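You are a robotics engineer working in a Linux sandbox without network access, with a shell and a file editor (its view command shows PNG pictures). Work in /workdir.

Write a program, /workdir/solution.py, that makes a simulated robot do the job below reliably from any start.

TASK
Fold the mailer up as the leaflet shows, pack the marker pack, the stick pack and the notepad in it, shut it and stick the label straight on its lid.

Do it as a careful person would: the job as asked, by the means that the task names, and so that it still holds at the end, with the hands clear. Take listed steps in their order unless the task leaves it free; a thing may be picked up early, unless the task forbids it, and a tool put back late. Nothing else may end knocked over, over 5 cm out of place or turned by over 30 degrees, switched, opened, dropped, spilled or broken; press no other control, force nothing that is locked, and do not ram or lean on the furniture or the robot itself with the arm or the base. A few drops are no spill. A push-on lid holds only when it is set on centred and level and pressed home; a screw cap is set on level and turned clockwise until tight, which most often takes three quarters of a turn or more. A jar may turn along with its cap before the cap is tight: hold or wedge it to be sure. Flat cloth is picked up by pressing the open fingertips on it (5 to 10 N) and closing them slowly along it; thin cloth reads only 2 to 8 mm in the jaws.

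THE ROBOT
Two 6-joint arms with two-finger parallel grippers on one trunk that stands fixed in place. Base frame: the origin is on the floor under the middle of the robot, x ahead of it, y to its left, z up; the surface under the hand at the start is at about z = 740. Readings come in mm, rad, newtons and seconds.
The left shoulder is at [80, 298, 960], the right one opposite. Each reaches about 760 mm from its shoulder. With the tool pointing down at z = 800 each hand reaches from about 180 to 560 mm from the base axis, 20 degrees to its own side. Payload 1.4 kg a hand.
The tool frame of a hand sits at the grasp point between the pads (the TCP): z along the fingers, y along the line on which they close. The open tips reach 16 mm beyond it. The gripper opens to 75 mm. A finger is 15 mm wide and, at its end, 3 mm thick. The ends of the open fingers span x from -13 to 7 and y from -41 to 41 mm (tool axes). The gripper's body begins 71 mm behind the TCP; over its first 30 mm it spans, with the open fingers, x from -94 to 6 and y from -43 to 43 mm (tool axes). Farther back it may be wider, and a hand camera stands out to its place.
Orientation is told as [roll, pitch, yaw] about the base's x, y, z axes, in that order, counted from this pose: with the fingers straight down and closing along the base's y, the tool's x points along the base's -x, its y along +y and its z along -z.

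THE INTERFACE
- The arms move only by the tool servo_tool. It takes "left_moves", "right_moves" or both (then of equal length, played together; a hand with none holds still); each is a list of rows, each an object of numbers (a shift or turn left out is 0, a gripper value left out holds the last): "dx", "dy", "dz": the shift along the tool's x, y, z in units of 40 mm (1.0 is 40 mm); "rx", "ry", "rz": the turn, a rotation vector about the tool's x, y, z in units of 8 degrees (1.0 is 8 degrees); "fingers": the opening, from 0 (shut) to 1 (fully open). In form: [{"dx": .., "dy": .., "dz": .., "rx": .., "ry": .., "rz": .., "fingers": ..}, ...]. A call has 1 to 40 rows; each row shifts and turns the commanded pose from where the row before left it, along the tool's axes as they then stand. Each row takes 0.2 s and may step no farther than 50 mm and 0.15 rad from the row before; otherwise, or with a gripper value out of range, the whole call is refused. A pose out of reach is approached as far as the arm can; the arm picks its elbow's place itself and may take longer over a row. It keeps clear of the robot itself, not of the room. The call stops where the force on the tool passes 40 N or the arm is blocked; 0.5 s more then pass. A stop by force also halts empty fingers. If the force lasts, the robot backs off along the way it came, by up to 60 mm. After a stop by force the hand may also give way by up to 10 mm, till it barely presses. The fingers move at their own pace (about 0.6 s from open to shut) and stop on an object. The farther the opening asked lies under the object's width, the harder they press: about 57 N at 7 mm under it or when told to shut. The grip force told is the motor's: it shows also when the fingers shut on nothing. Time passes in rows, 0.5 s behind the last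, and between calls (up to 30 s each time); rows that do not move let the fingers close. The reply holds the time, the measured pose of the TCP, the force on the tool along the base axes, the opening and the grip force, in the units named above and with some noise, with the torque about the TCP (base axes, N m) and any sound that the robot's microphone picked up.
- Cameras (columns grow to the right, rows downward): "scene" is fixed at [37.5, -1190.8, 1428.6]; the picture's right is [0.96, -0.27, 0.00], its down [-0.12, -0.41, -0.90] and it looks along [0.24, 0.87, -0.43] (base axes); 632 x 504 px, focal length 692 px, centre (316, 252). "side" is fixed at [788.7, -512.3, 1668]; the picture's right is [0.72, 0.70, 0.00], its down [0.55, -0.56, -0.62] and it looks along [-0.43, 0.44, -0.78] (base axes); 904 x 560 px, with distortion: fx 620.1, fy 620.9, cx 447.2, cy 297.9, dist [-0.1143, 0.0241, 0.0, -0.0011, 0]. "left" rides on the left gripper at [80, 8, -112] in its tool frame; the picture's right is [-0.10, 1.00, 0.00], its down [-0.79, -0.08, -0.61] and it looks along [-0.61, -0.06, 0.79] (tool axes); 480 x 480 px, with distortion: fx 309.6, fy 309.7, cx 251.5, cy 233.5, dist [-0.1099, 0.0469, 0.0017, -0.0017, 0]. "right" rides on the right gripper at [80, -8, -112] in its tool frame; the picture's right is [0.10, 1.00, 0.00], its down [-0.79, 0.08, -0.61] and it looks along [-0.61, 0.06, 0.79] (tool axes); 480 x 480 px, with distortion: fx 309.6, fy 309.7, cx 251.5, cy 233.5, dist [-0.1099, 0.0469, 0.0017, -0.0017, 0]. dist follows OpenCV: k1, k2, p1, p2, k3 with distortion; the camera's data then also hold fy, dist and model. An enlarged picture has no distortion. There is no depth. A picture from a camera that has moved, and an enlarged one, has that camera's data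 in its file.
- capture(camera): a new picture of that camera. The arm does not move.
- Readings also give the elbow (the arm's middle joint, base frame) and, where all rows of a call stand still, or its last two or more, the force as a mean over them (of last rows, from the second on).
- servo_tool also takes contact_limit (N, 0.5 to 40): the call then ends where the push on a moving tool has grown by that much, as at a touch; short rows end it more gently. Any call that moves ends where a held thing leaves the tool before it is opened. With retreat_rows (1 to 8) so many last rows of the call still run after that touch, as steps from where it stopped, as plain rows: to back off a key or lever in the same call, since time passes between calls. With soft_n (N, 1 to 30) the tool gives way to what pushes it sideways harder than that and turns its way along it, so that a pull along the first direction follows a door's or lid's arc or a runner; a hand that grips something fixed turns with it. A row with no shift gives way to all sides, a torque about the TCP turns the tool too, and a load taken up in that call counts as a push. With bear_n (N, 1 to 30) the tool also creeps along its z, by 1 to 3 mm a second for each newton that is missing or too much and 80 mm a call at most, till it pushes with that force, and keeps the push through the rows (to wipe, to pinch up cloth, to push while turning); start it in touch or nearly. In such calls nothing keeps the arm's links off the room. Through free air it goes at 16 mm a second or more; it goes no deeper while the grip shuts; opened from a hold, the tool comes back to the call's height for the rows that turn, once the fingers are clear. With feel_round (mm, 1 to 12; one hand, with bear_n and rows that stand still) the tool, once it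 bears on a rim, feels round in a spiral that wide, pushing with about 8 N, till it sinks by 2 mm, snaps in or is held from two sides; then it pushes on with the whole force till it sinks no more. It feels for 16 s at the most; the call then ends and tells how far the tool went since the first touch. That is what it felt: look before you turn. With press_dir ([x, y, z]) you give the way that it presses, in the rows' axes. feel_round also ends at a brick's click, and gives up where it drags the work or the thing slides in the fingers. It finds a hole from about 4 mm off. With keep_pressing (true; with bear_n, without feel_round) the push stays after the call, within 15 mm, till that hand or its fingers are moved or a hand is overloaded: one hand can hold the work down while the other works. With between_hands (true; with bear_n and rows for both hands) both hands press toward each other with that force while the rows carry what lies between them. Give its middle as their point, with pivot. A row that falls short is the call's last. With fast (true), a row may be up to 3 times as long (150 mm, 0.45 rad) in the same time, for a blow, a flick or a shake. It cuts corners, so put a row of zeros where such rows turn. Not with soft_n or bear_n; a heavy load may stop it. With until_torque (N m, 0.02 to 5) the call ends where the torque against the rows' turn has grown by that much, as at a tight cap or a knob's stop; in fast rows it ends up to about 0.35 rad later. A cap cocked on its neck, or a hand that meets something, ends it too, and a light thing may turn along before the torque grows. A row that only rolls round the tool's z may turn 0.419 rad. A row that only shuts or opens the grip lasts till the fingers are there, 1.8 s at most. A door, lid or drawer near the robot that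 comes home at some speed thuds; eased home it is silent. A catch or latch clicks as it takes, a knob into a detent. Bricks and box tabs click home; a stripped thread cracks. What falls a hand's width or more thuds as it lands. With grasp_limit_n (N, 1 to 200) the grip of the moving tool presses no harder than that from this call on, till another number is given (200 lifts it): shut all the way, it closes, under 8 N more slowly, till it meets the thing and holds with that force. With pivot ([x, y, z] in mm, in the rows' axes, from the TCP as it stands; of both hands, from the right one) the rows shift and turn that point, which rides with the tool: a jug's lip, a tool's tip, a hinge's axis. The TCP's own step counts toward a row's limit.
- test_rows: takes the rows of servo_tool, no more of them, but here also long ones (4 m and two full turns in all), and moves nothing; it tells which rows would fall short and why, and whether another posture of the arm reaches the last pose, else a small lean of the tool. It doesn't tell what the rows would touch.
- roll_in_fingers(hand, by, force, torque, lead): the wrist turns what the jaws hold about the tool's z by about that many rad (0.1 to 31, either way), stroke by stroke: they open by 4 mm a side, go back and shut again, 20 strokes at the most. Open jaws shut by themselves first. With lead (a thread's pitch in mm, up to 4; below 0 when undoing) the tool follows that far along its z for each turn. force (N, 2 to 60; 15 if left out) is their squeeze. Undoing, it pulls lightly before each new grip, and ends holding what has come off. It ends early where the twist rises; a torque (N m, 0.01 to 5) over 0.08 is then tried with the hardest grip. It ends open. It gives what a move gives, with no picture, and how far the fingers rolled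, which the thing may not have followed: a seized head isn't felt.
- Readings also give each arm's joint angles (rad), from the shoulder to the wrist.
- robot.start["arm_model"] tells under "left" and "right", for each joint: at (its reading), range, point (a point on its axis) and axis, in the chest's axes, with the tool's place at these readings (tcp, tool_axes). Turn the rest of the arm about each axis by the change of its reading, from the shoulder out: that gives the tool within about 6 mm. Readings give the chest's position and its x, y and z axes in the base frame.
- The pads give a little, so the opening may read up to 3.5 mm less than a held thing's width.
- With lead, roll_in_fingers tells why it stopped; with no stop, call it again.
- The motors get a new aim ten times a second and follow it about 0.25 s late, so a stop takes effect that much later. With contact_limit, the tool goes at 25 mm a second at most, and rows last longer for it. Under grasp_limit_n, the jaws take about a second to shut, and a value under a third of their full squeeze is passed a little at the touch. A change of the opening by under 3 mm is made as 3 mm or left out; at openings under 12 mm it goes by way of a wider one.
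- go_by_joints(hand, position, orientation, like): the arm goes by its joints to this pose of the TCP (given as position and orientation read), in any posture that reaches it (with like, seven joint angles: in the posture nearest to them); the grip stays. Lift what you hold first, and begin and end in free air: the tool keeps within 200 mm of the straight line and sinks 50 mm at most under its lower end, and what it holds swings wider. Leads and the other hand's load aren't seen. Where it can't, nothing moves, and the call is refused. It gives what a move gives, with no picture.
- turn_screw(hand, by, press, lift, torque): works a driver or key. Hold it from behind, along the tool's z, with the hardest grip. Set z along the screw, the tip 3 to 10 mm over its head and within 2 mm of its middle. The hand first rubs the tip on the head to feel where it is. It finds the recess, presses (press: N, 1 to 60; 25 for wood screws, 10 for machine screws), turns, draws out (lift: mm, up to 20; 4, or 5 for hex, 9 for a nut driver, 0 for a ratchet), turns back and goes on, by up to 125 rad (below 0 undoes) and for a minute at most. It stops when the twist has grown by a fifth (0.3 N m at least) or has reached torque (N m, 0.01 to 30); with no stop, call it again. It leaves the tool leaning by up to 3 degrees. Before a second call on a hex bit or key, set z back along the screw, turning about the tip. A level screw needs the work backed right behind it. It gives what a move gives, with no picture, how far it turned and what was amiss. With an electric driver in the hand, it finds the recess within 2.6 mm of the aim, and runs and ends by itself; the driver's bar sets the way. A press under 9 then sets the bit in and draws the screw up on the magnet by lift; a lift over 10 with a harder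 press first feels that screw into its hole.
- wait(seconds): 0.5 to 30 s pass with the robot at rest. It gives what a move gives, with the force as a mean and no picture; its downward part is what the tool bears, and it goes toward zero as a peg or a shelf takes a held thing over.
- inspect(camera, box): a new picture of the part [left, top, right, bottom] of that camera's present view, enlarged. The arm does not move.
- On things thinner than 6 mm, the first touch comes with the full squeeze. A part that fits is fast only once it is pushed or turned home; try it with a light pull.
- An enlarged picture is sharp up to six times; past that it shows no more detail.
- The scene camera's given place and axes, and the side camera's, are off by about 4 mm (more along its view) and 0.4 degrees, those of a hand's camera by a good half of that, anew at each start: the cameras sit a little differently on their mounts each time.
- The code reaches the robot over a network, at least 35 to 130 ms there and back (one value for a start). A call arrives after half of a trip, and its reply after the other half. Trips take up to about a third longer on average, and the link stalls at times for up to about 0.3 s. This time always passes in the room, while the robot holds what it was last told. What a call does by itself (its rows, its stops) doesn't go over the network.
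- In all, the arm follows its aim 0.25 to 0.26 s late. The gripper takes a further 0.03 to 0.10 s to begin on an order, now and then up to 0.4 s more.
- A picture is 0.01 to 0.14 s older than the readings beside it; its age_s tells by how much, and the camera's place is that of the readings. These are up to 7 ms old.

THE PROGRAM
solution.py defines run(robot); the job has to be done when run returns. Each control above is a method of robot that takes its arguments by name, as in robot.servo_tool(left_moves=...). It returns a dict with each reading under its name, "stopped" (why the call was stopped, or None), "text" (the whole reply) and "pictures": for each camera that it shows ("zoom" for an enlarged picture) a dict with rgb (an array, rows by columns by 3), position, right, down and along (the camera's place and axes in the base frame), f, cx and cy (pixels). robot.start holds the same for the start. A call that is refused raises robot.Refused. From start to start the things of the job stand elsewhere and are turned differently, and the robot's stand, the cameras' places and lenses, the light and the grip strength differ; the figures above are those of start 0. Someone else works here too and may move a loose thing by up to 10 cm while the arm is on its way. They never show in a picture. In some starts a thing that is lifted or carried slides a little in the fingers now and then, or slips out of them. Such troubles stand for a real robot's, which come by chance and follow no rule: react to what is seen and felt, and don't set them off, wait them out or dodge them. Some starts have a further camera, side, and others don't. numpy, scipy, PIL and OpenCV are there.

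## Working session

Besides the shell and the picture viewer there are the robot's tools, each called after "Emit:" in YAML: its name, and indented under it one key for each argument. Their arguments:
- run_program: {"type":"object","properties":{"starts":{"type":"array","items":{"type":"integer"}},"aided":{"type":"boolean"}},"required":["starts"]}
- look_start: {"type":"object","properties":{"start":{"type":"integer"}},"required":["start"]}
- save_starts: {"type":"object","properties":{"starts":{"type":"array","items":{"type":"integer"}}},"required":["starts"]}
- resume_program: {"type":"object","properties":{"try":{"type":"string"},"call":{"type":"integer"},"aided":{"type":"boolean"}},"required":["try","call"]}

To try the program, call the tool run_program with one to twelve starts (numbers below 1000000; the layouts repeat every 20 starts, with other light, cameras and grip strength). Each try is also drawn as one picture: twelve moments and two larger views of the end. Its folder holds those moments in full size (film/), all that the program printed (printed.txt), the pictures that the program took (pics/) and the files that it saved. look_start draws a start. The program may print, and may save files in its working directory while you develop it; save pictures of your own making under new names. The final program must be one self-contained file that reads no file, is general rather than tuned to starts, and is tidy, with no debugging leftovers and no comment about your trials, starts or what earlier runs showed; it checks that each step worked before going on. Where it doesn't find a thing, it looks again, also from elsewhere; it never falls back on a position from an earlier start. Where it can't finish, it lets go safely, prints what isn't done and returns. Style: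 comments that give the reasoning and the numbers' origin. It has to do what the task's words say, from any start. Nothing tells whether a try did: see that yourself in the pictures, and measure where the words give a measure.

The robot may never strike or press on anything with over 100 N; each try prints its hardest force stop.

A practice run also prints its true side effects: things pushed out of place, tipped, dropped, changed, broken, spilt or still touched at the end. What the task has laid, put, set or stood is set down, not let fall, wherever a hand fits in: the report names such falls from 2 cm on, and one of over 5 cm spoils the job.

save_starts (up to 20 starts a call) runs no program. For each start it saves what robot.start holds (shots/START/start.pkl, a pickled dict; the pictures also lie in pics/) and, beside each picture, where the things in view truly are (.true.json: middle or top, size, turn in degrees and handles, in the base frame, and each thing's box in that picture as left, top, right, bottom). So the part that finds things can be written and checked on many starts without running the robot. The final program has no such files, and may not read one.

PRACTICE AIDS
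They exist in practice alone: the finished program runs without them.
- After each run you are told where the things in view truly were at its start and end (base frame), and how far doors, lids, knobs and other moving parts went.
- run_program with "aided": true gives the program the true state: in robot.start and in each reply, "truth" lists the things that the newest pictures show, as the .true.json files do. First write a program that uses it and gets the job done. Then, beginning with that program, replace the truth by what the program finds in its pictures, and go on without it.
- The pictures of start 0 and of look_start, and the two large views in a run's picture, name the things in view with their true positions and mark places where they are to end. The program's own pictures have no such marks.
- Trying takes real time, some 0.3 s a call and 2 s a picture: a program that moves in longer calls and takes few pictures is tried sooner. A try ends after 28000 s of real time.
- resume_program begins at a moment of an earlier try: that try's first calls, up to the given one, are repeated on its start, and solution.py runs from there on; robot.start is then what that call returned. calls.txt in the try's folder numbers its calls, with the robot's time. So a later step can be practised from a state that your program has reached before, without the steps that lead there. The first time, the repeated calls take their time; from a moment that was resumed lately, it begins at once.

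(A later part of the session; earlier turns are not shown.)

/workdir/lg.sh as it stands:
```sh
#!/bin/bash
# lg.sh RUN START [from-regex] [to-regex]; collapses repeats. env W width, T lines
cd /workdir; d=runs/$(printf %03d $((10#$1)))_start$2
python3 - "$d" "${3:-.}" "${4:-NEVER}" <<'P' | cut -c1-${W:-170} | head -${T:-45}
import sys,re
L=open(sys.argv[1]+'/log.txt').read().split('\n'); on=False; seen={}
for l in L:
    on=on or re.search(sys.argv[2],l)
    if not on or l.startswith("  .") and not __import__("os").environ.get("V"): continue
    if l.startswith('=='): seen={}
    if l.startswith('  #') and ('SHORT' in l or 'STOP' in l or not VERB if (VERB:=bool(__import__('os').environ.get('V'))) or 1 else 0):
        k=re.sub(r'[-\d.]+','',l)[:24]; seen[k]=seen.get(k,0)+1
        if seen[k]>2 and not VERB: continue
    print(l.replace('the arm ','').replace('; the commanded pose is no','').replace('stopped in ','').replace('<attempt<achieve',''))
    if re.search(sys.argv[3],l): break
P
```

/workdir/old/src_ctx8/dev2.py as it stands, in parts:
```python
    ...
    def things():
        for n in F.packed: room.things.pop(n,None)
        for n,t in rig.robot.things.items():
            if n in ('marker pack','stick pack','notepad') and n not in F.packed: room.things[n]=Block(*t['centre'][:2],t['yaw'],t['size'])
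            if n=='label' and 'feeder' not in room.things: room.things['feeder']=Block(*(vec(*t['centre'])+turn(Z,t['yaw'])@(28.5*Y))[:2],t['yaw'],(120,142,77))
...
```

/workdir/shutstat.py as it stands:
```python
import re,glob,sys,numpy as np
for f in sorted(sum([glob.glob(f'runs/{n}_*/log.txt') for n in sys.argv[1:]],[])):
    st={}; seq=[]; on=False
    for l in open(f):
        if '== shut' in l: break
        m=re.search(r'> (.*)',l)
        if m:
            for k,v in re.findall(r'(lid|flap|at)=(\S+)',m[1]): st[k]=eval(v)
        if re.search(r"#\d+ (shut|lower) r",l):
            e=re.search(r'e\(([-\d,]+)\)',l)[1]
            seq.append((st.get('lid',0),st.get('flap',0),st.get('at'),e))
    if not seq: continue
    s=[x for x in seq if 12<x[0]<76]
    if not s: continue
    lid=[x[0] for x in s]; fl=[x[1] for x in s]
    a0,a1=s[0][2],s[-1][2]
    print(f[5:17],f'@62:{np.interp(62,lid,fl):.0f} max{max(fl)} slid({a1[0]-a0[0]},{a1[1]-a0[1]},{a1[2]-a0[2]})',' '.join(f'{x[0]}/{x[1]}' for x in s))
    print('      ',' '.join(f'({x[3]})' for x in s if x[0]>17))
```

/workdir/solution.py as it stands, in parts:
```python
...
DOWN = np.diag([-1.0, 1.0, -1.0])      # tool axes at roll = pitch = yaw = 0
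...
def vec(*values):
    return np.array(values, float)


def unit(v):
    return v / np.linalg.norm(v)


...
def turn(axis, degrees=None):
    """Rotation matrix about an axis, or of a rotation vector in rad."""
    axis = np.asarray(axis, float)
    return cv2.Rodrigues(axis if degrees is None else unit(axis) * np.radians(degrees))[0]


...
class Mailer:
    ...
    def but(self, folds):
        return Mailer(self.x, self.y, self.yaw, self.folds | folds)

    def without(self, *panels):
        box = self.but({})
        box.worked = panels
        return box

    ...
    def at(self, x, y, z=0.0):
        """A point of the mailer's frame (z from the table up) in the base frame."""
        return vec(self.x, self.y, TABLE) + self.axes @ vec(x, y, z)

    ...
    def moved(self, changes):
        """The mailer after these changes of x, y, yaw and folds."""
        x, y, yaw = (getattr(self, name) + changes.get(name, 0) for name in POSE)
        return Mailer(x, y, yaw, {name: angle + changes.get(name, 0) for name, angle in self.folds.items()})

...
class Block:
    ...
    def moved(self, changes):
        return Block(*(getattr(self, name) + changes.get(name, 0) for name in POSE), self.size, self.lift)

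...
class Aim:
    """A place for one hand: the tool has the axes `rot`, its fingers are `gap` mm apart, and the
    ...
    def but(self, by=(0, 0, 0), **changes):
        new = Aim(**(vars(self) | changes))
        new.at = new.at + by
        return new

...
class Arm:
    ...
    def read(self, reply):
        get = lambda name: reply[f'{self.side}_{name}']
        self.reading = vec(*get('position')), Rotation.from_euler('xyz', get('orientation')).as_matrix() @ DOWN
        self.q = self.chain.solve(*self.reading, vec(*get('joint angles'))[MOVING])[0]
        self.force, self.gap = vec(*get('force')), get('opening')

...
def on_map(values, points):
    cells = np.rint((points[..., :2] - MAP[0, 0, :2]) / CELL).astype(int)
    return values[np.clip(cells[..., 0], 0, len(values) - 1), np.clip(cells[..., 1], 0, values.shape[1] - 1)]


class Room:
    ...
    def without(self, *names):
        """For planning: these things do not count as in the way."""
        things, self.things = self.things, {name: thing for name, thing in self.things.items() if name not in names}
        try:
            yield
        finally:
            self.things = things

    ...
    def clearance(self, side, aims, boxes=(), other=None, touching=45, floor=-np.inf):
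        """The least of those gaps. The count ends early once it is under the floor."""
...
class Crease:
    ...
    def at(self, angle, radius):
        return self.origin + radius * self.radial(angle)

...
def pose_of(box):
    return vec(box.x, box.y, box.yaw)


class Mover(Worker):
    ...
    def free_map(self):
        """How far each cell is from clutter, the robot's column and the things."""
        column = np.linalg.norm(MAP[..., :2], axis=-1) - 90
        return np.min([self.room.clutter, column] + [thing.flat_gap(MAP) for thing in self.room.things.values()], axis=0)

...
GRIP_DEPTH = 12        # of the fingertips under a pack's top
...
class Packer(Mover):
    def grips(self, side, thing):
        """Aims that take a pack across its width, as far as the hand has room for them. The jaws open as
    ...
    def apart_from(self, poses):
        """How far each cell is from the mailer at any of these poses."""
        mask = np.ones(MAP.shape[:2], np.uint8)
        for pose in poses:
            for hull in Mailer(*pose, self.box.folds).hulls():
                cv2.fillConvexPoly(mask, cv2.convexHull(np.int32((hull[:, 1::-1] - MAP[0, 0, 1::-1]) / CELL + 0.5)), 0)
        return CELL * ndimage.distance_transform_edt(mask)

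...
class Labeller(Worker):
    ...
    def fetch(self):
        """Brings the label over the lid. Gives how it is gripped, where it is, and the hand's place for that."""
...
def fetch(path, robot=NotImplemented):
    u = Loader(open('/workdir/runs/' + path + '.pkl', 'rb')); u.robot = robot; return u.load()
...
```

```bash
cd /workdir; grep -E "STOP|!!|NOT FOUND|UNFIN|CRASH|LABEL" runs/123_*/log.txt | grep -v "label is\|left the tool" | cut -c10-170; python3 shutstat.py 123 | grep start | cut -c1-150
```

```text
start122/log.txt:LABEL (14,-2,66) turn 0.0 tilt 2 [804.0, 808.0] [441,-47,-77] lid=91 flap=88 wing+=96 wing-=95
start142/log.txt:LABEL (18,-4,66) turn 1.0 tilt 2 [804.0, 808.0] [433,-43,-73] lid=91 flap=88 wing+=94 wing-=94
start169/log.txt:!! Broke off: could not shut the lid
start169/log.txt:!! Broke off: could not shut the lid
start169/log.txt:!! Broke off: could not shut the lid
start169/log.txt:UNFINISHED shut
start170/log.txt:!! Broke off: could not shut the lid
start170/log.txt:LABEL (14,0,66) turn -1.0 tilt 2 [804.0, 808.0] [466,10,-86] lid=91 flap=88 wing+=96 wing-=95
start171/log.txt:  #164 STOP: stopped in row 3 (right hand): the force on the tool passed its limit at 40 N (the readings are from
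start171/log.txt:  #171 STOP: stopped in row 5 (right hand): the force on the tool passed its limit at 47 N (the readings are from
start171/log.txt:LABEL (19,0,66) turn 1.0 tilt 2 [804.0, 808.0] [443,23,-74] lid=91 flap=88 wing+=95 wing-=96
start172/log.txt:LABEL (20,-1,66) turn -2.0 tilt 2 [804.0, 808.0] [417,-5,-79] lid=91 flap=88 wing+=95 wing-=94
start173/log.txt:LABEL (18,3,66) turn -1.0 tilt 2 [804.0, 808.0] [411,12,-80] lid=91 flap=89 wing+=90 wing-=96
start174/log.txt:LABEL (21,1,66) turn 1.0 tilt 2 [804.0, 808.0] [449,35,-86] lid=92 flap=88 wing+=96 wing-=96
start175/log.txt:!! Broke off: the marker pack is hemmed in
start175/log.txt:!! Broke off: the marker pack is hemmed in
start175/log.txt:!! Broke off: the marker pack is hemmed in
start175/log.txt:UNFINISHED marker
start176/log.txt:LABEL (17,0,66) turn 0.0 tilt 2 [804.0, 808.0] [453,11,-74] lid=92 flap=88 wing+=95 wing-=93
start177/log.txt:!! Broke off: 'left' ^^^^^^^^^^^^^^^^^^^^^^^^^^^^^^^^^^^^^^^^^^^^^^^^^^^^^^^^^
start177/log.txt:LABEL (20,0,66) turn -1.0 tilt 2 [804.0, 808.0] [450,14,-75] lid=92 flap=88 wing+=96 wing-=93
start179/log.txt:  #860 STOP: stopped in row 1 (right hand): the force on the tool passed its limit at 40 N (the readings are from
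start179/log.txt:LABEL (20,-3,66) turn 3.0 tilt 2 [804.0, 808.0] [442,9,-75] lid=91 flap=89 wing+=95 wing-=94
123_start122 @62:114 max119 slid(7,-6,-2) 18/109 18/108 20/113 27/116 33/117 40/119 50/117 62/114 74/110
123_start142 @62:108 max115 slid(0,0,0) 18/110 22/112 28/114 35/115 45/114 55/111 66/107 75/104
123_start169 @62:106 max106 slid(4,4,1) 21/106 15/97 23/106 19/105 23/104 15/97 26/103 19/104 22/105 14/97 25/103 19/106 22/106 15/99 24/106 20/106
123_start170 @62:119 max119 slid(43,-12,-10) 21/107 15/99 23/106 19/111 21/107 15/99 22/109 19/110 24/113 31/118 38/119 46/119 56/119 64/119 71/118
123_start171 @62:119 max121 slid(1,0,0) 18/110 22/114 29/117 36/119 44/121 53/121 64/119 75/117
123_start172 @62:113 max119 slid(0,0,0) 18/113 21/114 27/116 35/118 42/119 53/116 65/112
123_start173 @62:117 max120 slid(0,0,0) 18/109 23/112 30/117 37/119 44/120 54/119 66/116
123_start174 @62:116 max121 slid(1,-1,0) 15/117 19/119 25/121 31/120 41/118 49/116 60/116 74/113
123_start176 @62:111 max119 slid(0,0,0) 18/115 20/116 26/118 33/119 42/118 53/114 66/110
123_start177 @62:114 max118 slid(7,-9,-2) 20/111 14/99 22/108 21/111 28/114 35/116 42/118 52/116 64/113 74/109
123_start179 @62:117 max121 slid(0,0,0) 18/113 20/115 26/118 33/119 40/121 49/120 60/118 71/115
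```

```bash
cd /workdir && V=1 T=60 W=170 ./lg.sh 123 169 "== w\+ done"; echo; V=1 T=50 W=170 ./lg.sh 123 175 "== walls done"
```

```text
== w+ done, call 798, 2177s real, cpu 224, clock 1506
  .#799 travel l(-89,-65,82) e(-1,-1,-1) F(0,0,1) o26    > 
  .#800 pinch l(-62,-68,45) e(0,-4,-2) F(-1,-1,2) o26    > 
  .#801 pinch l(-61,-65,44) e(1,-1,-3) F(0,3,4) o3    > at=(408,2,-100,0)
  .#803 lead_to l(-24,-64,45) e(0,-3,-2) F(0,-1,2) o3    > at=(426,-7,-76,0)
  .#804 withdraw l(-64,-66,44) e(-2,-2,-2) F(-3,-2,1) o26    > 
  .#805 withdraw l(-90,-67,82) e(-2,-2,-1) F(2,2,-1) o26    > 
  .#806 travel l(-108,-31,171) e(0,1,-1) F(-3,-3,-2) o26    > 
  .#809 travel r(110,-22,174) e(-2,-4,2) F(0,0,1) o58    > 
 #813 look4 [426,-7,-76] e(0,0)-0.3 sh0.83 
  .#814 travel r(280,-215,193) e(-1,-6,3) F(1,3,1) o58    > 
  .#815 travel l(-89,-68,82) e(-1,-4,-2) F(-1,1,1) o26    > 
  .#816 pinch l(-63,-65,47) e(-1,0,0) F(-2,-3,1) o26    > 
  .#817 pinch l(-60,-64,47) e(2,1,1) F(-1,-2,0) o3    > at=(428,-6,-76,0)
  .#819 bear l(-61,-63,47) e(1,2,0) F(-1,-1,7) o3    > at=(427,-6,-76,0)
  .#820 bear l(-62,-63,47) e(0,2,0) F(2,2,4) o3    > at=(428,-6,-76,0)
  .#821 bear l(-62,-63,45) e(0,1,-1) F(-1,0,18) o3    > 
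  .#822 travel r(79,-45,238) e(-2,1,3) F(1,-4,-2) o58    > 
 #826 look3 [428,-6,-76] e(1,0)+0.1 sh0.85 lid=-0-0
  .#827 travel r(44,49,261) e(-2,-1,3) F(1,-5,-3) o46    > 
  .#828 pinch r(26,61,222) e(1,-4,1) F(0,-1,1) o46    > 
  .#829 pinch r(26,60,219) e(1,-5,-2) F(1,-3,0) o2    > flap=21
  .#832 fold_flap r(25,106,178) e(0,-2,7) F(3,-6,3) o2    > at=(429,-5,-75,0) lid=-26 flap=115
  .#834 fold_flap r(26,2,194) e(1,-2,3) F(0,4,1) o2    > at=(429,-6,-75,1) lid=13 flap=70
  .#836 fold_flap r(28,29,196) e(3,0,2) F(0,-4,2) o2    > at=(429,-6,-75,0) lid=2 flap=81
  .#837 withdraw r(24,28,196) e(-1,-1,1) F(1,-3,2) o46    > flap=64
  .#838 withdraw r(46,-13,200) e(-1,-3,1) F(-2,1,-3) o46    > 
  .#839 withdraw l(-61,-65,46) e(1,1,0) F(1,1,0) o26    > 
  .#840 withdraw l(-89,-69,83) e(-1,-3,1) F(2,1,0) o26    > 
  .#841 travel l(-154,-20,272) e(0,-2,2) F(0,0,-2) o26    > 
  .#845 travel r(114,-88,271) e(-1,-3,1) F(-1,-3,-3) o46    > 
 #849 look4 [429,-6,-75] e(1,0)-0.3 sh0.85 flap=64-0 lid=2+1
  .#850 travel l(-98,-32,93) e(0,-2,0) F(-2,1,3) o0    > back=91
  .#851 press l(-95,-34,71) e(4,-4,6) F(-1,0,6) o0    > at=(430,-9,-75,0)
  .#852 press l(-97,-34,69) e(1,-4,1) F(2,2,8) o0    > at=(430,-10,-75,0)
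  .#853 press l(-98,-34,67) e(1,-4,1) F(-3,-1,16) o0    > 
  .#854 travel r(79,-51,237) e(-1,-2,2) F(1,-3,-3) o46    > 
 #858 look3 [430,-10,-75] e(1,0)-0.1 sh0.90 lid=2+1
  .#859 travel r(22,65,236) e(2,-3,2) F(0,-4,-2) o46    > 
  .#860 shut r(21,52,207) e(1,-4,1) F(1,1,4) o46    > lid=8 flap=81
  .#861 shut r(21,52,189) e(1,-5,1) F(0,-3,2) o46    > lid=9 flap=100
  .#862 shut r(17,25,164) e(-3,-10,1) F(1,5,4) o43    > lid=21 flap=106
  .#863 withdraw r(17,27,165) e(-3,-8,2) F(1,-1,0) o46    > lid=20 flap=105
  .#864 withdraw r(64,29,220) e(-3,-3,5) F(-1,-5,-1) o46    > lid=6 flap=64 wing-=96
  .#865 travel r(113,-101,268) e(0,-2,1) F(-1,3,2) o46    > 
 #869 look3 [430,-10,-75] e(1,0)-0.3 sh0.87 lid=6+2 flap=64-1
  .#870 withdraw l(-99,-37,71) e(3,-7,5) F(-2,1,2) o26    > at=(436,-14,-77,0)
  .#871 withdraw l(-127,-24,106) e(3,-1,4) F(0,0,-2) o26    > 
  .#872 travel l(-97,-31,94) e(1,-1,1) F(0,-1,2) o0    > 
  .#873 press l(-96,-33,69) e(3,-3,4) F(-2,0,5) o0    > at=(438,-16,-77,0)
  .#874 press l(-100,-32,65) e(-2,-2,-3) F(0,3,9) o0    > 
  .#875 press l(-100,-32,64) e(-2,-2,-3) F(-2,-1,14) o0    > 
  .#876 travel r(-56,-75,237) e(0,-5,2) F(4,-4,-3) o46    > 
 #880 look3 [438,-16,-77] e(3,0)-0.0 sh0.86 lid=6+1
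  .#881 travel r(18,49,237) e(-2,-5,3) F(1,-1,2) o43    > 
  .#882 shut r(17,43,207) e(-3,-2,2) F(1,-4,0) o43    > lid=11 flap=80
  .#883 shut r(20,40,188) e(0,-8,0) F(1,-5,2) o43    > lid=15 flap=97
  .#884 shut r(16,22,164) e(-4,-6,4) F(1,-1,6) o44    > lid=23 flap=106
  .#885 withdraw r(15,21,164) e(-5,-7,4) F(1,6,3) o47    > flap=105
  .#886 withdraw r(66,19,214) e(0,-2,3) F(0,1,-2) o46    > at=(437,-17,-78,0) lid=8 flap=65

== walls done, call 636, 1701s real, cpu 208, clock 1237
!! Broke off: the marker pack is hemmed in
  .#637 travel l(-329,-88,193) e(-1,2,3) F(0,3,1) o0    > 
  .#638 travel r(331,-129,191) e(-1,-3,1) F(0,0,0) o36    > 
  .#639 travel l(-159,52,190) e(0,-4,-2) F(-1,-5,-1) o0    > 
  .#642 travel r(93,-26,236) e(-2,3,1) F(1,-3,-2) o36    > 
 #646 look4 [396,7,-87] e(-1,2)+0.3 sh0.88 lid=-1-1
!! Broke off: the marker pack is hemmed in
  .#647 travel l(-328,-86,191) e(-1,3,1) F(0,4,1) o0    > 
  .#648 travel r(330,-129,191) e(-1,-2,1) F(0,0,2) o36    > 
  .#649 travel l(-112,46,233) e(0,-3,-2) F(-3,-5,-1) o0    > 
  .#652 travel r(91,-26,235) e(-3,3,0) F(2,-3,-1) o36    > 
 #656 look4 [396,7,-87] e(-1,2)+0.1 sh0.84 lid=-1-1
!! Broke off: the marker pack is hemmed in
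  .#657 travel l(-330,-89,192) e(-2,1,2) F(-1,2,2) o0    > 
  .#658 travel r(332,-130,190) e(0,-4,0) F(1,1,2) o36    > 
UNFINISHED marker
```

```bash
cd /workdir && grep -A14 "Broke off" runs/123_start177/log.txt | cut -c1-200 | head -24; V=1 T=70 W=150 ./lg.sh 123 175 "== survey done" "== lay done" | grep -v "press\|stroke\|let_go" | head -48; python3 shutstat.py 123 | grep -v start | cut -c1-110
```

```text
!! Broke off: 'left' ^^^^^^^^^^^^^^^^^^^^^^^^^^^^^^^^^^^^^^^^^^^^^^^^^^^^^^^^^
  File "solution.py", line 1604, in achieve
    attempt(failed)
    ~~~~~~~^^^^^^^^
  File "solution.py", line 2464, in attempt
    self.shut()
    ~~~~~~~~~^^
  File "solution.py", line 2398, in shut
    paths = [self.beside_holder(side, shut_paths(self.box, more), self.box.without('flap', 'lid'), 4) for more in (0, 5, 10)]
             ~~~~~~~~~~~~~~~~~~^^^^^^^^^^^^^^^^^^^^^^^^^^^^^^^^^^^^^^^^^^^^^^^^^^^^^^^^^^^^^^^^^^^^^^
  File "solution.py", line 2316, in beside_holder
    other = self.rig.arms[OTHER[side]].sweep([self.holding[OTHER[side]]])
                                              ~~~~~~~~~~~~^^^^^^^^^^^^^
KeyError: 'left'

== survey done, call 110, 217s real, cpu 33, clock 191
  .#111 travel l(-375,-69,76) e(0,1,0) F(0,-1,2) o75    > 
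 #113 notepad seen (382,300,92) err (0,2,0) z9 t0
  .#114 travel l(-374,-70,43) e(1,-1,2) F(-1,-1,1) o75    > 
  .#121 touch left 0.5
  .#122 carry l(-375,-70,6) e(1,-1,2) F(-1,1,-3) o75    > 
  .#123 carry l(-374,-71,7) e(2,-2,3) F(-1,1,0) o50    > 
  .#125 carry l(-375,-69,41) e(0,0,2) F(0,0,-4) o50    > 
  .#126 travel l(-465,-86,41) e(0,-2,0) F(2,-3,-1) o50    > 
  .#127 bring l(-465,-85,23) e(0,-1,1) F(0,0,0) o50    > 
  .#132 touch left 9.1
  .#133 carry l(-466,-83,7) e(-1,1,-1) F(0,0,2) o57    > 
  .#134 carry l(-465,-83,90) e(-1,1,2) F(0,1,-2) o57    > 
  .#135 travel l(-465,-130,231) e(-2,-3,2) F(0,1,-2) o57    > 
 #137 notepad seen (370,392,90) err (-2,2,0) z9 t0
  .#138 travel l(-344,34,80) e(0,2,1) F(0,-5,0) o75    > 
 #140 stick pack seen (484,264,48) err (4,-2,6) z10 t0
  .#141 travel l(-344,35,45) e(-1,0,1) F(0,-1,2) o75    > 
  .#150 touch left 1.1
  .#151 carry l(-342,34,9) e(1,0,1) F(1,0,-3) o75    > 
  .#152 carry l(-342,35,12) e(1,0,4) F(-1,-1,0) o42    > 
  .#154 carry l(-342,35,44) e(1,0,1) F(0,1,-2) o42    > 
  .#155 travel l(-449,22,45) e(0,5,1) F(1,-4,-2) o42    > 
  .#156 bring l(-448,18,24) e(1,1,-1) F(0,-1,1) o42    > 
  .#162 touch left 11.6
  .#163 carry l(-448,19,9) e(1,3,0) F(0,-2,1) o49    > 
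  .#164 carry l(-447,17,90) e(2,1,1) F(0,1,-2) o49    > 
  .#165 travel l(-444,-46,226) e(2,-1,1) F(0,1,-2) o49    > 
 #167 stick pack seen (474,369,56) err (0,1,0) z10 t0
  .#168 travel l(-258,169,79) e(1,2,1) F(-1,-6,0) o75    > 
 #170 marker pack seen (618,172,131) err (4,4,-2) z10 t0
  .#171 travel l(-261,172,45) e(0,4,2) F(0,-2,2) o75    > 
  .#178 touch left 4.2
  .#179 carry l(-260,167,9) e(0,-1,-1) F(0,0,-3) o75    > 
  .#180 carry l(-259,167,11) e(1,-1,1) F(1,1,-2) o0    > 
  .#182 carry l(-259,168,11) e(1,-1,1) F(-1,0,-1) o47    > 
  .#183 carry l(-296,134,74) e(-2,-3,-1) F(1,5,0) o47    > 
  #184 travel l(-229,80,376) e(24,96,28) F(0,0,0) o47  IK164  > 
  .#187 travel l(-530,-214,259) e(4,-2,-2) F(0,-1,1) o47    > 
  .#190 travel l(-544,-75,302) e(4,-1,-1) F(1,-4,-2) o47    > 
  .#193 travel l(-337,-45,292) e(-1,5,0) F(-1,-3,-2) o47    > 
  .#196 travel l(-323,-205,263) e(0,-3,0) F(1,2,2) o47    > 
  .#199 travel l(-211,-50,319) e(2,1,0) F(-2,-4,-4) o47    > 
  .#202 travel l(-403,-159,188) e(-1,2,-2) F(0,0,1) o47    > 
  .#203 travel r(392,-175,259) e(-2,0,-2) F(-2,-2,-1) o0    > 
  .#206 travel r(393,-36,302) e(-4,0,0) F(-2,-3,-2) o0    > 
  .#209 travel r(183,-24,293) e(-1,5,1) F(1,-4,-3) o0    > 
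  .#212 travel r(183,-185,265) e(1,-4,2) F(-1,2,2) o0    > 
       (-3,-7,2) (-3,-6,4) (-4,0,5) (-3,0,5) (-2,0,5) (-2,0,5) (-2,-3,3) (-1,-8,-2) (-1,-13,-7)
       (-3,-3,3) (-3,-1,5) (-3,0,6) (-2,0,5) (-2,-3,2) (-1,-8,-1) (-1,-13,-4) (-1,-15,-7)
       (-3,-10,1) (-4,-6,4) (-5,-8,4) (-4,-11,3) (-6,-10,3) (-4,-8,5) (-5,-8,3) (-4,-11,3) (-2,-8,2) (-1,-10,1
       (-7,-8,1) (-7,-7,2) (-6,-6,0) (-7,-8,1) (-7,-7,1) (-6,-6,2) (-6,-4,2) (-6,-4,1) (-6,-4,1) (-6,-5,1) (-6
       (-2,-6,0) (-3,-2,2) (-2,-1,3) (-2,-2,2) (-2,-2,1) (-1,-4,-1) (-1,-9,-5) (0,-11,-8)
       (-5,-5,0) (-5,0,5) (-5,1,5) (-5,1,3) (-4,0,3) (-4,-4,0) (-4,-9,-4)
       (1,-4,3) (0,-2,4) (1,-1,2) (1,-1,1) (1,-1,2) (1,-5,-2) (2,-8,-5)
       (-4,3,2) (-3,5,3) (-3,6,4) (-2,2,3) (-2,2,4) (-2,-2,0) (-1,-6,-8)
       (-3,-4,-3) (-3,1,2) (-2,2,3) (-2,3,4) (-2,1,3) (-2,-5,-2) (0,-10,-6)
       (-1,-6,-1) (-2,-5,2) (-1,0,4) (-1,0,4) (-1,0,3) (-1,1,3) (0,-3,1) (0,-7,-4) (1,-11,-7)
       (-3,-5,0) (-4,1,4) (-3,2,4) (-3,3,3) (-3,3,3) (-3,1,2) (-2,-3,-2) (-1,-7,-7)
```

```bash
cd /workdir && grep -E "marker|== " runs/123_start175/log.txt | cut -c1-150 | head -20; cat > t9.py <<'P'
OFFLINE=True
exec(open('solution.py').read())
rig,room,eyes,spy=fetch('123_start175/cp_walls')
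p=Packer(rig,room,eyes)
for n,t in room.things.items(): print(n,t.x,t.y,t.yaw,t.size)
print(pose_of(room.box), room.edge)
thing=room.things['marker pack']
with room.without('marker pack'):
    print('grips',len(p.grips('left',thing)))
    for pitch in (0,20,-20,35,-35,45,-45,55,-55):
        print(pitch,[round(max(-99,room.clearance('left',[g,g.but(70*Z)],[room.box]))) for yaw in (0,180) for g in [Aim(thing.at(0, 0, thing.size[2] - GRIP_DEPTH), thing.axes @ turn(Z, yaw) @ turn(Y, pitch) @ DOWN, 75)]])
    maps=[p.free_map(), p.apart_from(pose_of(room.box)[None]), room.green]
    print([on_map(m,thing.rim).min() for m in maps])
    free=np.min(maps,0)
    inward=unit(vec(400-thing.x,330-thing.y,0))
    slid = lambda shift: thing.moved(dict(x=shift[0], y=shift[1]))
    for far in (50,80,110,140):
        print(far,[(a,int(min(on_map(free, thing.rim + own * way).min() for own in range(10,far+11,10))),[len(p.grips('left',slid(o*way))) for o in (far-20,far+10)]) for a in range(-80,81,20) for way in [turn(Z,a)@inward]])
    import matplotlib; matplotlib.use('Agg')
P
export OMP_NUM_THREADS=1 OPENBLAS_NUM_THREADS=1; sed -i '$d' t9.py; python3 t9.py
```

```text
== survey done, call 110, 217s real, cpu 33, clock 191
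 #170 marker pack seen (618,172,131) err (4,4,-2) z10 t0
 #218 marker pack seen (709,198,150) err (55,-27,16) z10 t0
== lay done, call 243, 462s real, cpu 63, clock 401
== front done, call 304, 620s real, cpu 82, clock 516
== fe- done, call 327, 708s real, cpu 95, clock 583
== fe+ done, call 350, 867s real, cpu 117, clock 659
== be- done, call 405, 1023s real, cpu 135, clock 780
== be+ done, call 443, 1127s real, cpu 149, clock 858
== sf- done, call 485, 1229s real, cpu 161, clock 935
== sf+ done, call 528, 1335s real, cpu 173, clock 1016
== walls done, call 636, 1701s real, cpu 208, clock 1237
!! Broke off: the marker pack is hemmed in
!! Broke off: the marker pack is hemmed in
!! Broke off: the marker pack is hemmed in
UNFINISHED marker
feeder 610.7741177069614 -485.04161774635344 279.0 [120. 142.  77.]
notepad 370.375 391.5 89.5 [76. 50. 18.]
stick pack 473.5 369.25 55.5 [90. 42. 21.]
marker pack 708.625 198.25 150.5 [140.  40.  20.]
[397.6   7.8 -86.9] 270.0
grips 0
0 [-99, -99]
20 [-99, -99]
-20 [-99, -99]
35 [-99, -99]
-35 [-99, -99]
45 [-99, -99]
-45 [-99, -3]
55 [-99, -99]
-55 [-99, -8]
[np.float64(0.0), np.float64(193.0025906561878), np.float64(0.0)]
50 [(-80, 0, [0, 0]), (-60, 0, [0, 0]), (-40, 0, [0, 0]), (-20, 0, [0, 1]), (0, 0, [0, 1]), (20, 0, [0, 1]), (40, 0, [0, 1]), (60, 0, [0, 1]), (80, 0, [0, 0])]
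80 [(-80, 0, [0, 0]), (-60, 0, [0, 0]), (-40, 0, [0, 1]), (-20, 0, [1, 1]), (0, 0, [1, 1]), (20, 0, [1, 1]), (40, 0, [1, 1]), (60, 0, [1, 1]), (80, 0, [0, 0])]
110 [(-80, 0, [0, 0]), (-60, 0, [0, 0]), (-40, 0, [1, 1]), (-20, 0, [1, 1]), (0, 0, [1, 2]), (20, 0, [1, 2]), (40, 0, [1, 2]), (60, 0, [1, 1]), (80, 0, [0, 1])]
140 [(-80, 0, [0, 0]), (-60, 0, [0, 0]), (-40, 0, [1, 1]), (-20, 0, [1, 2]), (0, 0, [2, 2]), (20, 0, [2, 2]), (40, 0, [2, 2]), (60, 0, [1, 1]), (80, 0, [1, 1])]
```

View /workdir/runs/123_start175/film.png

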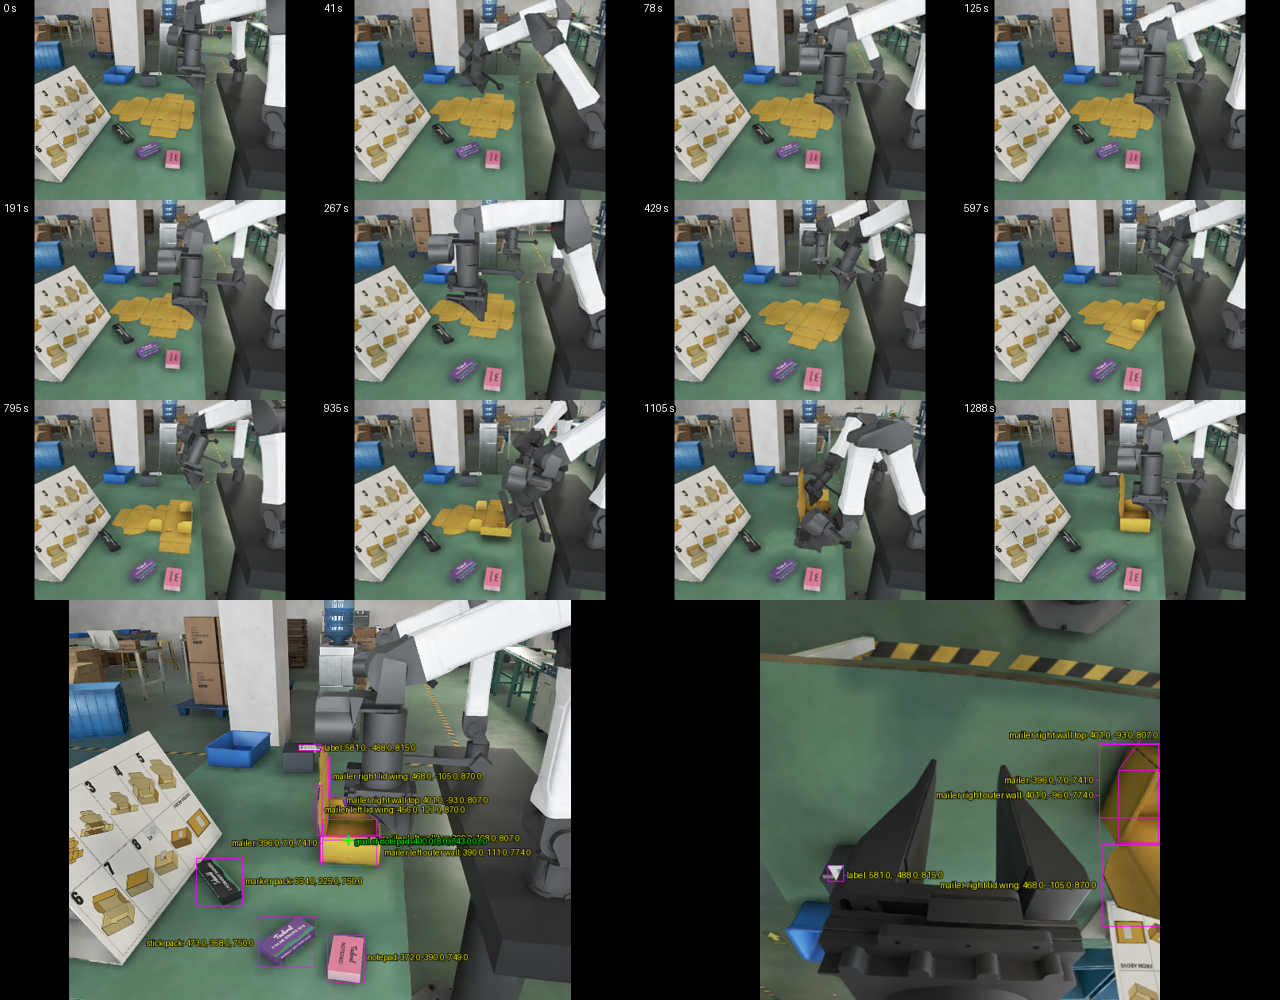

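```bash
cd /workdir && cat src/d_find.py
```

```text
# ------------------------------------------------------------ finding things

# How far things may be off. Joints, foot and cameras are as the robot's description gives them and
# as pictures of the blank bear out; PLAY is what changes from one posture to the next.
ARM_SPREAD = np.r_[np.radians([0.5, 0.7, 0.5, 3, 2, 2.5]), 2.5, 2.5, 2, np.radians([0.6, 0.5, 0.4])]
PLAY = np.radians([0.12, 0.12, 0.1, 0.25, 0.25, 0.25])
HAND_CAMERA_SPREAD = np.r_[2, 2, 2.5, np.radians([0.15, 0.15, 0.15])]
FIXED_CAMERA_SPREAD = np.r_[3, 3, 5, np.radians([0.3, 0.3, 0.3])]
FIXED_PLAY = FIXED_CAMERA_SPREAD / 6
SURE = 0.62     # a right fit meets 3/4 of the mailer's outline and more, a wrong one less than half


TABLE_COLOUR = vec(0.76, 1, 0.8)
PACKS = {'marker pack': (140, 40, 20), 'stick pack': (90, 42, 21), 'notepad': (76, 50, 18)}
LABEL, FEEDER = (60, 85, 0), (120, 118, 75)
FEEDER_BEHIND = 40.5        # the feeder's middle from the label's, along the label's y


def evidence(views, kind, points):
    """The mean vote of the views that show each of these points."""
    votes = np.array([view.votes(kind, points) for view in views])
    return votes.sum(0) / np.maximum(abs(votes).sum(0), 1)


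def snug(thing, kind, views, **steps):
    """Moves a thing, at first by these steps, till it covers the most of its colour in the views. The top
    of a block counts twice, as its sides lie in shade."""
    steps = steps or dict(x=6, y=6, yaw=4)
    moved = lambda change: thing.moved(dict(zip(steps, change)))

    def worth(change):
        hulls = moved(change).hulls()
        parts = [hulls, [hulls[0][1::2]]] if isinstance(thing, Block) else [hulls]
        return sum(view.overlap(kind, part) for part in parts for view in views)

    return moved(climb(worth, np.zeros(len(steps)), list(steps.values()), 4))


def find_block(views, kind, size, lift=0.0, within=True):
    """The block of this size and colour on the map, or None."""
    scores = ndimage.grey_closing(evidence(views, kind, MAP + (lift + size[2] / 2) * Z), 4)     # over print and stripes
    agreement, cell, yaw = search(np.where(within, scores, np.minimum(scores, 0)), CELL, [Block(0, 0, 0, size).outline], 22, range(0, 180, 6))
    return snug(Block(*MAP[cell][:2], yaw, size, lift), kind, views) if agreement > 0.45 else None


def stamp(outlines, yaw, cell, half):
    """Convex outlines, turned and filled on a square grid that has its middle at their origin."""
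    image = np.zeros((2 * half + 1, 2 * half + 1), np.uint8)
    for outline in outlines:
        corners = np.array(outline) @ turn(Z, yaw)[:2, :2].T / cell + half
        cv2.fillConvexPoly(image, np.int32(16 * corners[:, ::-1]), 1, shift=4)
    return image


def search(scores, cell, outlines, ring, yaws):
    """Where and how turned a shape best covers the high scores, with low ones in a ring around it:
    (agreement from -1 to 1, cell, yaw)."""
    half, best = int((np.linalg.norm(np.vstack(outlines), axis=1).max() + ring) / cell) + 1, (-np.inf,)
    for yaw in yaws:
        inside = stamp(outlines, yaw, cell, half)
        around = (ndimage.distance_transform_edt(1 - inside) * cell <= ring) & (inside == 0)
        pattern = np.float32(inside / inside.sum() - around / around.sum()) / 2
        agreement = cv2.filter2D(scores, -1, pattern, borderType=cv2.BORDER_CONSTANT)
        if agreement.max() > best[0]:
            best = agreement.max(), np.unravel_index(agreement.argmax(), scores.shape), yaw
    return best


def find_in_tray(box, view, name, lift):
    """The pack that lies in the tray with its foot at this height, or None. The card tints the light in
    there, so a pack is told by how much bluer it is than the card: the black one by 0.1, the others by 0.24."""
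    size, cell = PACKS[name], 2.5
    grid = np.stack(np.meshgrid(np.arange(-95, 96, cell), np.arange(-62, 63, cell), lift + size[2], indexing='ij'), -1)[:, :, 0]
    (red, green, blue, light), free = view.colours(box.at(0, 0) + grid @ box.axes.T)
    blue = (blue - green) / (red + green + blue + 30)
    blue -= np.percentile(blue, 25)
    pack = {'marker pack': blue > 0.05, 'stick pack': blue > 0.16, 'notepad': (blue > 0.16) & (light > 0.75) & (red > 1.5 * green)}[name]
    scores = ndimage.grey_closing(free * (np.float32(2) * pack - 1), 6)
    agreement, at, yaw = search(scores, cell, [Block(0, 0, 0, size).outline], 12, range(-90, 90, 5))
    return Block(*box.at(*grid[at])[:2], box.yaw + yaw, size, lift) if agreement > 0.35 else None


def cover(box, views):
    """The area in square mm on which the mailer agrees with the views, less that on which it doesn't."""
    hulls, middle = box.hulls(), box.at(0, 0)
    return sum(view.overlap('card', hulls) * (2 * np.linalg.norm(middle - view.pose()[0]) / view.lens[0]) ** 2 for view in views)


def scan(box, name, views, edges):
    """Tries one crease at all angles; one that carries other panels stops at square. A strip of 6 mm that is
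    covered counts as much as an edge that is met, and edges are met by chance half of the time. What was
    expected decides a tie."""
    carries = any(parent == name for parent, *_ in PANELS.values())
    angles = np.arange(-35, 92 if carries else 140, 5 if not edges else 1 if carries else 2.5)
    boxes = [box.but({name: angle}) for angle in angles]
    worth = np.array([cover(own, views) / 6 for own in boxes]) - abs(angles - box.folds[name]) / 3
    for i in np.flatnonzero(edges & (worth > worth.max() - 200)):
        solid = Solid(boxes[i])
        worth[i] += 5 * sum(((abs(view.match(solid, 2, True)[3]) < 2) - 0.6).sum() for view in views)
    return boxes[worth.argmax()]


def locate(boxes, loose, views):
    """The mailer as the views show it, from the best of these guesses: first by the area that it covers,
    then by its edges. Gives it with the share of its outline that the views bear out."""
    def slid(box):
        moved = lambda change: box.moved(dict(zip(POSE, change)))
        return moved(climb(lambda change: cover(moved(change), views), np.zeros(3), (8, 8, 3), 1))

    def scanned(box):
        box = slid(box)
        for name in wide:
            box = scan(box, name, views, False)
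        return slid(box)

    def fitted(box, reaches, inner):
        spreads = dict(x=10, y=10, yaw=4) | {name: 1.5 for name, angle in box.folds.items() if angle % 90} | dict.fromkeys(loose, 1.5 if inner else 10)
        return fit(box, spreads, views, [(view.play, PLAY if view.camera.arm else FIXED_PLAY) for view in views], reaches, inner)

    wide = [name for name in loose if not name.startswith('top')]       # the top strip is too narrow to scan
    for view in views:
        view.play[:] = 0
    box = fitted(max(map(scanned, boxes), key=lambda box: cover(box, views) + 600 * (box.folds == boxes[0].folds)), (12, 8, 5, 4), False)
    for name in wide:
        box = scan(box, name, views, True)
    box = fitted(box, (3, 3, 3), True)
    hits = np.concatenate([abs(view.match(Solid(box), 3)[3]) < 2 for view in views])
    return box, hits.sum() / (len(hits) + 10)


def guesses(box, views):
    """The best few of many places within 130 mm of a mailer's last one."""
    moves = itertools.product(range(-120, 121, 40), range(-120, 121, 40), range(-60, 61, 15))
    return sorted((box.moved(dict(zip(POSE, move))) for move in moves), key=lambda own: -cover(own, views))[:4]


class Eyes:
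    def __init__(self, rig, room):
        self.rig, self.room = rig, room
        self.cameras = {name: Camera(picture, rig.arms.get(name)) for name, picture in rig.robot.start['pictures'].items()}
        self.fixed = []         # the fixed cameras that could be calibrated

    def view(self, name, picture, q=None):
        """Of its own arm a hand's camera shows only the jaws and what they carry."""
        spheres = []
        for side, arm in self.rig.arms.items():
            jaws = np.vstack([arm.load, gripper_spheres(round(arm.gap))])
            spheres.append(placed(jaws, *arm.true.pose(q)) if side == name else arm.true.spheres(arm.q, arm.gap, arm.load))
        return View(self.cameras[name], picture, q, np.vstack(spheres))

    def take(self, name, target=None, radius=0):
        """A new picture; that of a fixed camera is enlarged to show so many mm around a target."""
        camera, robot = self.cameras[name], self.rig.robot
        if camera.arm:
            picture = robot.capture(camera=name)['pictures'][name]
            position, axes = camera_pose(picture)
            rot = axes @ camera.seat[1].T
            return self.view(name, picture, camera.arm.chain.solve(position - rot @ camera.seat[0], rot, camera.arm.q)[0])
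        if target is not None:
            size = vec(*camera.first['rgb'].shape[1::-1])
            half = radius * camera.first['f'] / np.linalg.norm(target - camera.seat[0]) * size / size[0]
            middle = self.view(name, camera.first).project(target)
            box = np.r_[np.maximum(middle - half, 0), np.minimum(middle + half, size)].astype(int)
            if (box[2:] - box[:2]).min() > 40:
                return self.view(name, robot.inspect(camera=name, box=box.tolist())['pictures']['zoom'])
        return self.view(name, robot.capture(camera=name)['pictures'][name])

    def take_from(self, side, aim):
        self.room.travel(side, aim.but(gap=self.rig.arms[side].aim.gap), margin=25)
        self.rig.wait(1)        # an arm still moves when its call returns, and a picture is older than its readings
        return self.take(side)

    def aloft(self, side, x, y, heading, slope):
        """The aim from which a hand sees a place on its side of the table from as far as it can."""
        sign = 1 if side == 'left' else -1
        aims = [[view_aim(vec(x, sign * y, TABLE), sign * heading, slope, distance)] for distance in range(540, 280, -20)]
        return self.room.best(side, aims, [self.room.box], enough=25, touching=0)[0][0]

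    def find_blank(self):
        """Looks over the table with all cameras, in the middle and then farther to the sides."""
        views = []
        for y, heading in ((60, -25), (330, 0)):
            for side in OTHER:
                self.room.travel(side, self.aloft(side, 430, y, heading, 52))
            views += [self.take(name) for name in self.cameras]
            agreement, cell, yaw = search(evidence(views, 'card', MAP), CELL, BLANK, 40, range(0, 360, 4))
            if agreement > 0.5:
                return Mailer(*MAP[cell][:2], wrap(yaw))
        raise Unfinished('the mailer is not in sight')

    def lock(self, view, reaches):
        """Moves a view onto the blank's outline and tells if that worked. From low down, much of the
        outline is the card's dark cut edge, so half of it has to do."""
        box, camera = self.room.box, view.camera
        view.play[:] = 0
        fit(box, {}, [view], [(view.play, 10 * PLAY) if camera.arm else (camera.error, 3 * FIXED_CAMERA_SPREAD)], reaches)
        hits = abs(view.match(Solid(box), 4)[3]) < 2
        return hits.sum() > max(60, 0.5 * len(hits))

    def calibration_aims(self, side, count):
        """Aims that show most of the blank, in postures that lie far apart."""
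        arm, box, chance, found = self.rig.arms[side], self.room.box, np.random.default_rng(0), []
        outline = np.array([box.at(*corner) for corner in np.vstack(BLANK)])
        for _ in range(500):
            aim = view_aim(box.at(*chance.uniform((-80, 0), (80, 130))), *chance.uniform((-130, 35, 290, -35), (130, 88, 430, 35)))
            if len(found) < 60 and aim.at[0] < 480 and self.room.clearance(side, [aim], [box], touching=0) > 50:
                q = arm.joints_for(aim)[0]
                view = self.view(side, self.cameras[side].first, q)
                if view.free(view.project(outline[None])).mean() > 0.6:
                    found.append((q, aim))
        chosen = found[:1]
        while len(chosen) < min(count, len(found)):
            chosen.append(max(found, key=lambda own: min(np.linalg.norm(own[0] - q) for q, _ in chosen)))
        return [aim for _, aim in sorted(chosen, key=lambda own: own[0][5])]

    def calibrate(self):
        """The flat blank is a known shape on a known plane: pictures of it from many postures tell
        how far the arms and the cameras are off. Tells whether the pictures agree."""
        room, views = self.room, []
        for side in OTHER:
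            room.travel(side, room.park(side))
        views += [self.take(name, room.box.at(0, 80), 380) for name in self.cameras if name not in OTHER]
        for side in OTHER:
            views += [self.take_from(side, aim) for aim in self.calibration_aims(side, 11)]
            room.travel(side, room.park(side))
        return self.adjust(views)

    def balance(self, views):
        """Takes each camera's colour cast from the table around the blank."""
        for camera in self.cameras.values():
            samples = [np.zeros((4, 0))]
            for view in views:
                if view.camera is camera:
                    rgb, free = view.colours(MAP[60:140:2, 60:260:2])
                    samples.append(rgb[:, free & looks_like('table', rgb)])
                    del view.layers
            red, green, blue, _ = np.hstack(samples)
            if len(red) > 200:
                camera.gains *= TABLE_COLOUR / np.median([red / green, green / green, blue / green], axis=1)

    def adjust(self, views):
        arms, room = self.rig.arms.values(), self.room
        self.balance(views)
        hulls = room.box.hulls()
        for arm in arms:        # most of an arm's error lies in its wrist
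            def overlap(offsets):
                arm.error[3:6] = offsets
                return sum(view.overlap('card', hulls) for view in views if view.camera.arm is arm)
            arm.error[3:6] = climb(overlap, arm.error[3:6].copy(), np.radians([4, 4, 4]), 2)
        for reaches in ((30, 20, 12, 12, 8, 5, 4), (12, 8, 5, 4)):
            locked = [view for view in views if self.lock(view, reaches)]
            moving = [view for view in locked if view.camera.arm]
            errors = [(arm.error, ARM_SPREAD) for arm in arms] + [(view.play, PLAY) for view in moving]
            errors += [(own.error, HAND_CAMERA_SPREAD if own.arm else FIXED_CAMERA_SPREAD) for own in self.cameras.values()]
            room.box = fit(room.box, dict(x=30, y=30, yaw=5), locked, errors, (12, 8, 5, 3, 3))
            for arm in arms:
                arm.correct()
        self.fixed = [name for name, own in self.cameras.items() for view in locked if view.camera is own and not own.arm]
        return len(moving) > 0.7 * len(views) and np.mean([(view.play / PLAY) ** 2 for view in moving]) < 2

    def raster(self, swing=0):
        """Steep views of the whole table: at a slant its top and the packs' turn white with glare."""
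        views = []
        for side in OTHER:
            for x, y, heading, slope in ((320, 500, 25, 66), (560, 520, 15, 54), (560, 260, 0, 56), (320, 240, -10, 68), (600, 40, -25, 50)):
                views.append(self.take_from(side, self.aloft(side, x, y, heading + swing, slope)))
            self.room.travel(side, self.room.park(side))
        return views

    def find_label(self, views, within=True):
        """The label and, on the side where the picture is dark, the feeder that it juts out from."""
        label = find_block(views, 'label', LABEL, FEEDER[2], within)
        if label:
            ways = [label, label.moved({'yaw': 180})]
            feeders = [Block(*own.at(0, FEEDER_BEHIND)[:2], own.yaw, FEEDER) for own in ways]
            best = np.argmax([sum(view.overlap('feeder', feeder.hulls()) for view in views) for feeder in feeders])
            self.label = ways[best]
            self.room.things['feeder'] = Block(*self.label.at(0, 28.5)[:2], self.label.yaw, (120, 142, 77))
        return label

    def map_table(self, views):
        """The table's near edge shows as a row of the map in which, in one view or another, no cell
        is green. Clutter is whatever no view shows as table and is too big to be a line or a stain."""
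        room = self.room
        votes = np.array([np.maximum(view.votes('table', MAP), view.votes('card', MAP)) for view in views])
        for thing in room.things.values():
            votes[:, thing.flat_gap(MAP) < thing.size[2] + 8] = 0
        middle = (abs(MAP[0, :, 1]) < 450)
        bare = (votes.min(0) < 0)[:, middle].sum(1) / np.maximum((evidence(views, 'card', MAP) < 0)[:, middle].sum(1), 1)
        room.edge = max([x for x, share in zip(MAP[:, 0, 0], bare) if share > 0.7 and x < room.box.x], default=150) + CELL
        clutter = (votes.max(0) < 1) & (votes.min(0) < 0) & (MAP[..., 0] > room.edge + 100)
        room.clutter = CELL * ndimage.distance_transform_edt(~ndimage.binary_opening(clutter, np.ones((8, 8))))
        green = (votes.max(0) > 0) | np.any([thing.flat_gap(MAP) < 30 for thing in room.things.values()], 0)
        room.green = CELL * ndimage.distance_transform_edt(ndimage.binary_closing(green, np.ones((5, 5))) & (MAP[..., 0] > room.edge))

    def on_table(self):
        return (MAP[..., 0] > self.room.edge) & (self.room.things['feeder'].flat_gap(MAP) > 5)

    def survey(self):
        room = self.room
        for _ in range(3):
            room.box = self.find_blank()
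            if self.calibrate():
                break
        else:
            raise Unfinished('the pictures of the blank do not agree')
        views = []
        for _ in range(2):
            views += self.raster(40 * bool(views))
            if self.find_label(views):
                self.map_table(views)
                room.things |= {name: found for name, size in PACKS.items() if (found := find_block(views, name, size, within=self.on_table()))}
                if len(room.things) > len(PACKS):
                    return self.map_table(views)
        raise Unfinished('not in sight: ' + ', '.join(name for name in ('feeder', *PACKS) if name not in room.things))

    def find_pack(self, name, side, from_here=False):
        found = self.seek_pack(name, side, from_here)
        if not found:
            raise Unfinished(f'the {name} is out of sight')
        return found

    def seek_pack(self, name, side, from_here=False):
        """Looks on the table for a pack: from where the hand is, then from above its last place, then everywhere."""
        room, sign = self.room, 1 if side == 'left' else -1
        thing, tray = room.things[name], Block(room.box.x, room.box.y, room.box.yaw, (207, 129, 66))
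        table = (room.green > 0) & (tray.flat_gap(MAP) > (5 if min(room.tabs.values()) else -1))

        def here():
            self.rig.wait(1)
            return [self.take(side)]

        def above():
            return [self.take_from(side, self.aloft(side, thing.x, sign * thing.y, 0, np.interp(thing.x, (400, 700), (72, 52))))]

        for look, far in [(here, 120)] * from_here + [(above, 220), (self.raster, 2000)]:
            found = find_block(look(), name, PACKS[name], within=table & (np.linalg.norm(MAP - thing.at(0, 0), axis=-1) < far))
            if found:
                room.things[name] = found
                return found
        return None

    def in_tray(self, name, lift):
        """The pack as it lies in the tray at this height, or None."""
        box = self.room.box
        aims = [[view_aim(box.at(0, 0, 20), box.yaw + 90, slope, far)] for slope in (80, 74, 68) for far in (330, 300)]
        self.room.travel('right', self.room.park('right'))
        view = self.take_from('left', self.room.best('left', aims, [box], enough=15, touching=0)[0][0])
        return find_in_tray(box, view, name, lift)

    def telling_aim(self, side, box, loose, known):
        """The aim from which a hand's camera adds the most to what is known of the loose values (a
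        normal matrix), and what will then be known."""
        arm, hulls, sign = self.rig.arms[side], dict(zip(PANELS, box.hulls())), 1 if side == 'left' else -1
        target = np.vstack([hulls[name] for name in ['base', *loose] if name in hulls]).mean(0)
        solid, nudged = Solid(box), [Solid(box.moved({name: 0.01 * spread})) for name, spread in loose.items()]
        other, best = self.rig.arms[OTHER[side]].sweep(), (np.inf, None, known)
        for heading, slope in itertools.product((-95, -60, -25, 15), (30, 48, 70)):
            aim = view_aim(target, sign * heading, slope, 350)
            if self.room.clearance(side, [aim], [box], other, 0) > 20:
                view = self.view(side, self.cameras[side].first, arm.joints_for(aim)[0])
                index, local, way, clear = solid.edges(view.pose()[0])
                points = solid.place(index, local)
                rates = np.array([((own.place(index, local) - points) * way).sum(1) / 0.01 for own in nudged])
                normal = known + rates * view.free(view.project(points[None]))[0] * np.where(clear, 0.05, 0.015) @ rates.T
                best = min(best, (np.trace(np.linalg.inv(normal)), aim, normal), key=lambda own: own[0])
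        return best[1:]

    def views_of_box(self, loose):
        box, views = self.room.box, []
        spreads = dict(x=15, y=15, yaw=6) | dict.fromkeys(loose, 20)
        known = np.eye(len(spreads))
        for side in OTHER:
            if side not in self.room.holding:
                aim, known = self.telling_aim(side, box, spreads, known)
                if aim:
                    views.append(self.take_from(side, aim))
        return views + [self.take(name, box.at(0, 60, 30), 330) for name in self.fixed]

    def track(self, expected):
        """Measures the mailer's place and these folds. Where the pictures do not bear that out, all is
        in doubt: someone may have moved it, or a fold may have sprung. Where more pictures give
        no better fit, the light is to blame, and less will do."""
        room, loose = self.room, list(expected)
        boxes = [room.box.but(expected)] + [room.box] * (len(loose) > 1)
        for enough in np.linspace(SURE, 0.5, 4):
            room.box = boxes[0]
            views = self.views_of_box(loose)
            box, share = locate(boxes, loose, views)
            if share < SURE:
                box, share = max((box, share), locate(guesses(box, views), loose, views), key=lambda own: own[1])
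            moved, room.box = np.hypot(box.x - room.box.x, box.y - room.box.y), box
            if share >= enough and moved < 60:
                return
            boxes, loose = [box], loose if share >= SURE else [name for name, angle in box.folds.items() if angle % 90 or name in loose]
        raise Unfinished('the mailer is not where or how it should be')
```

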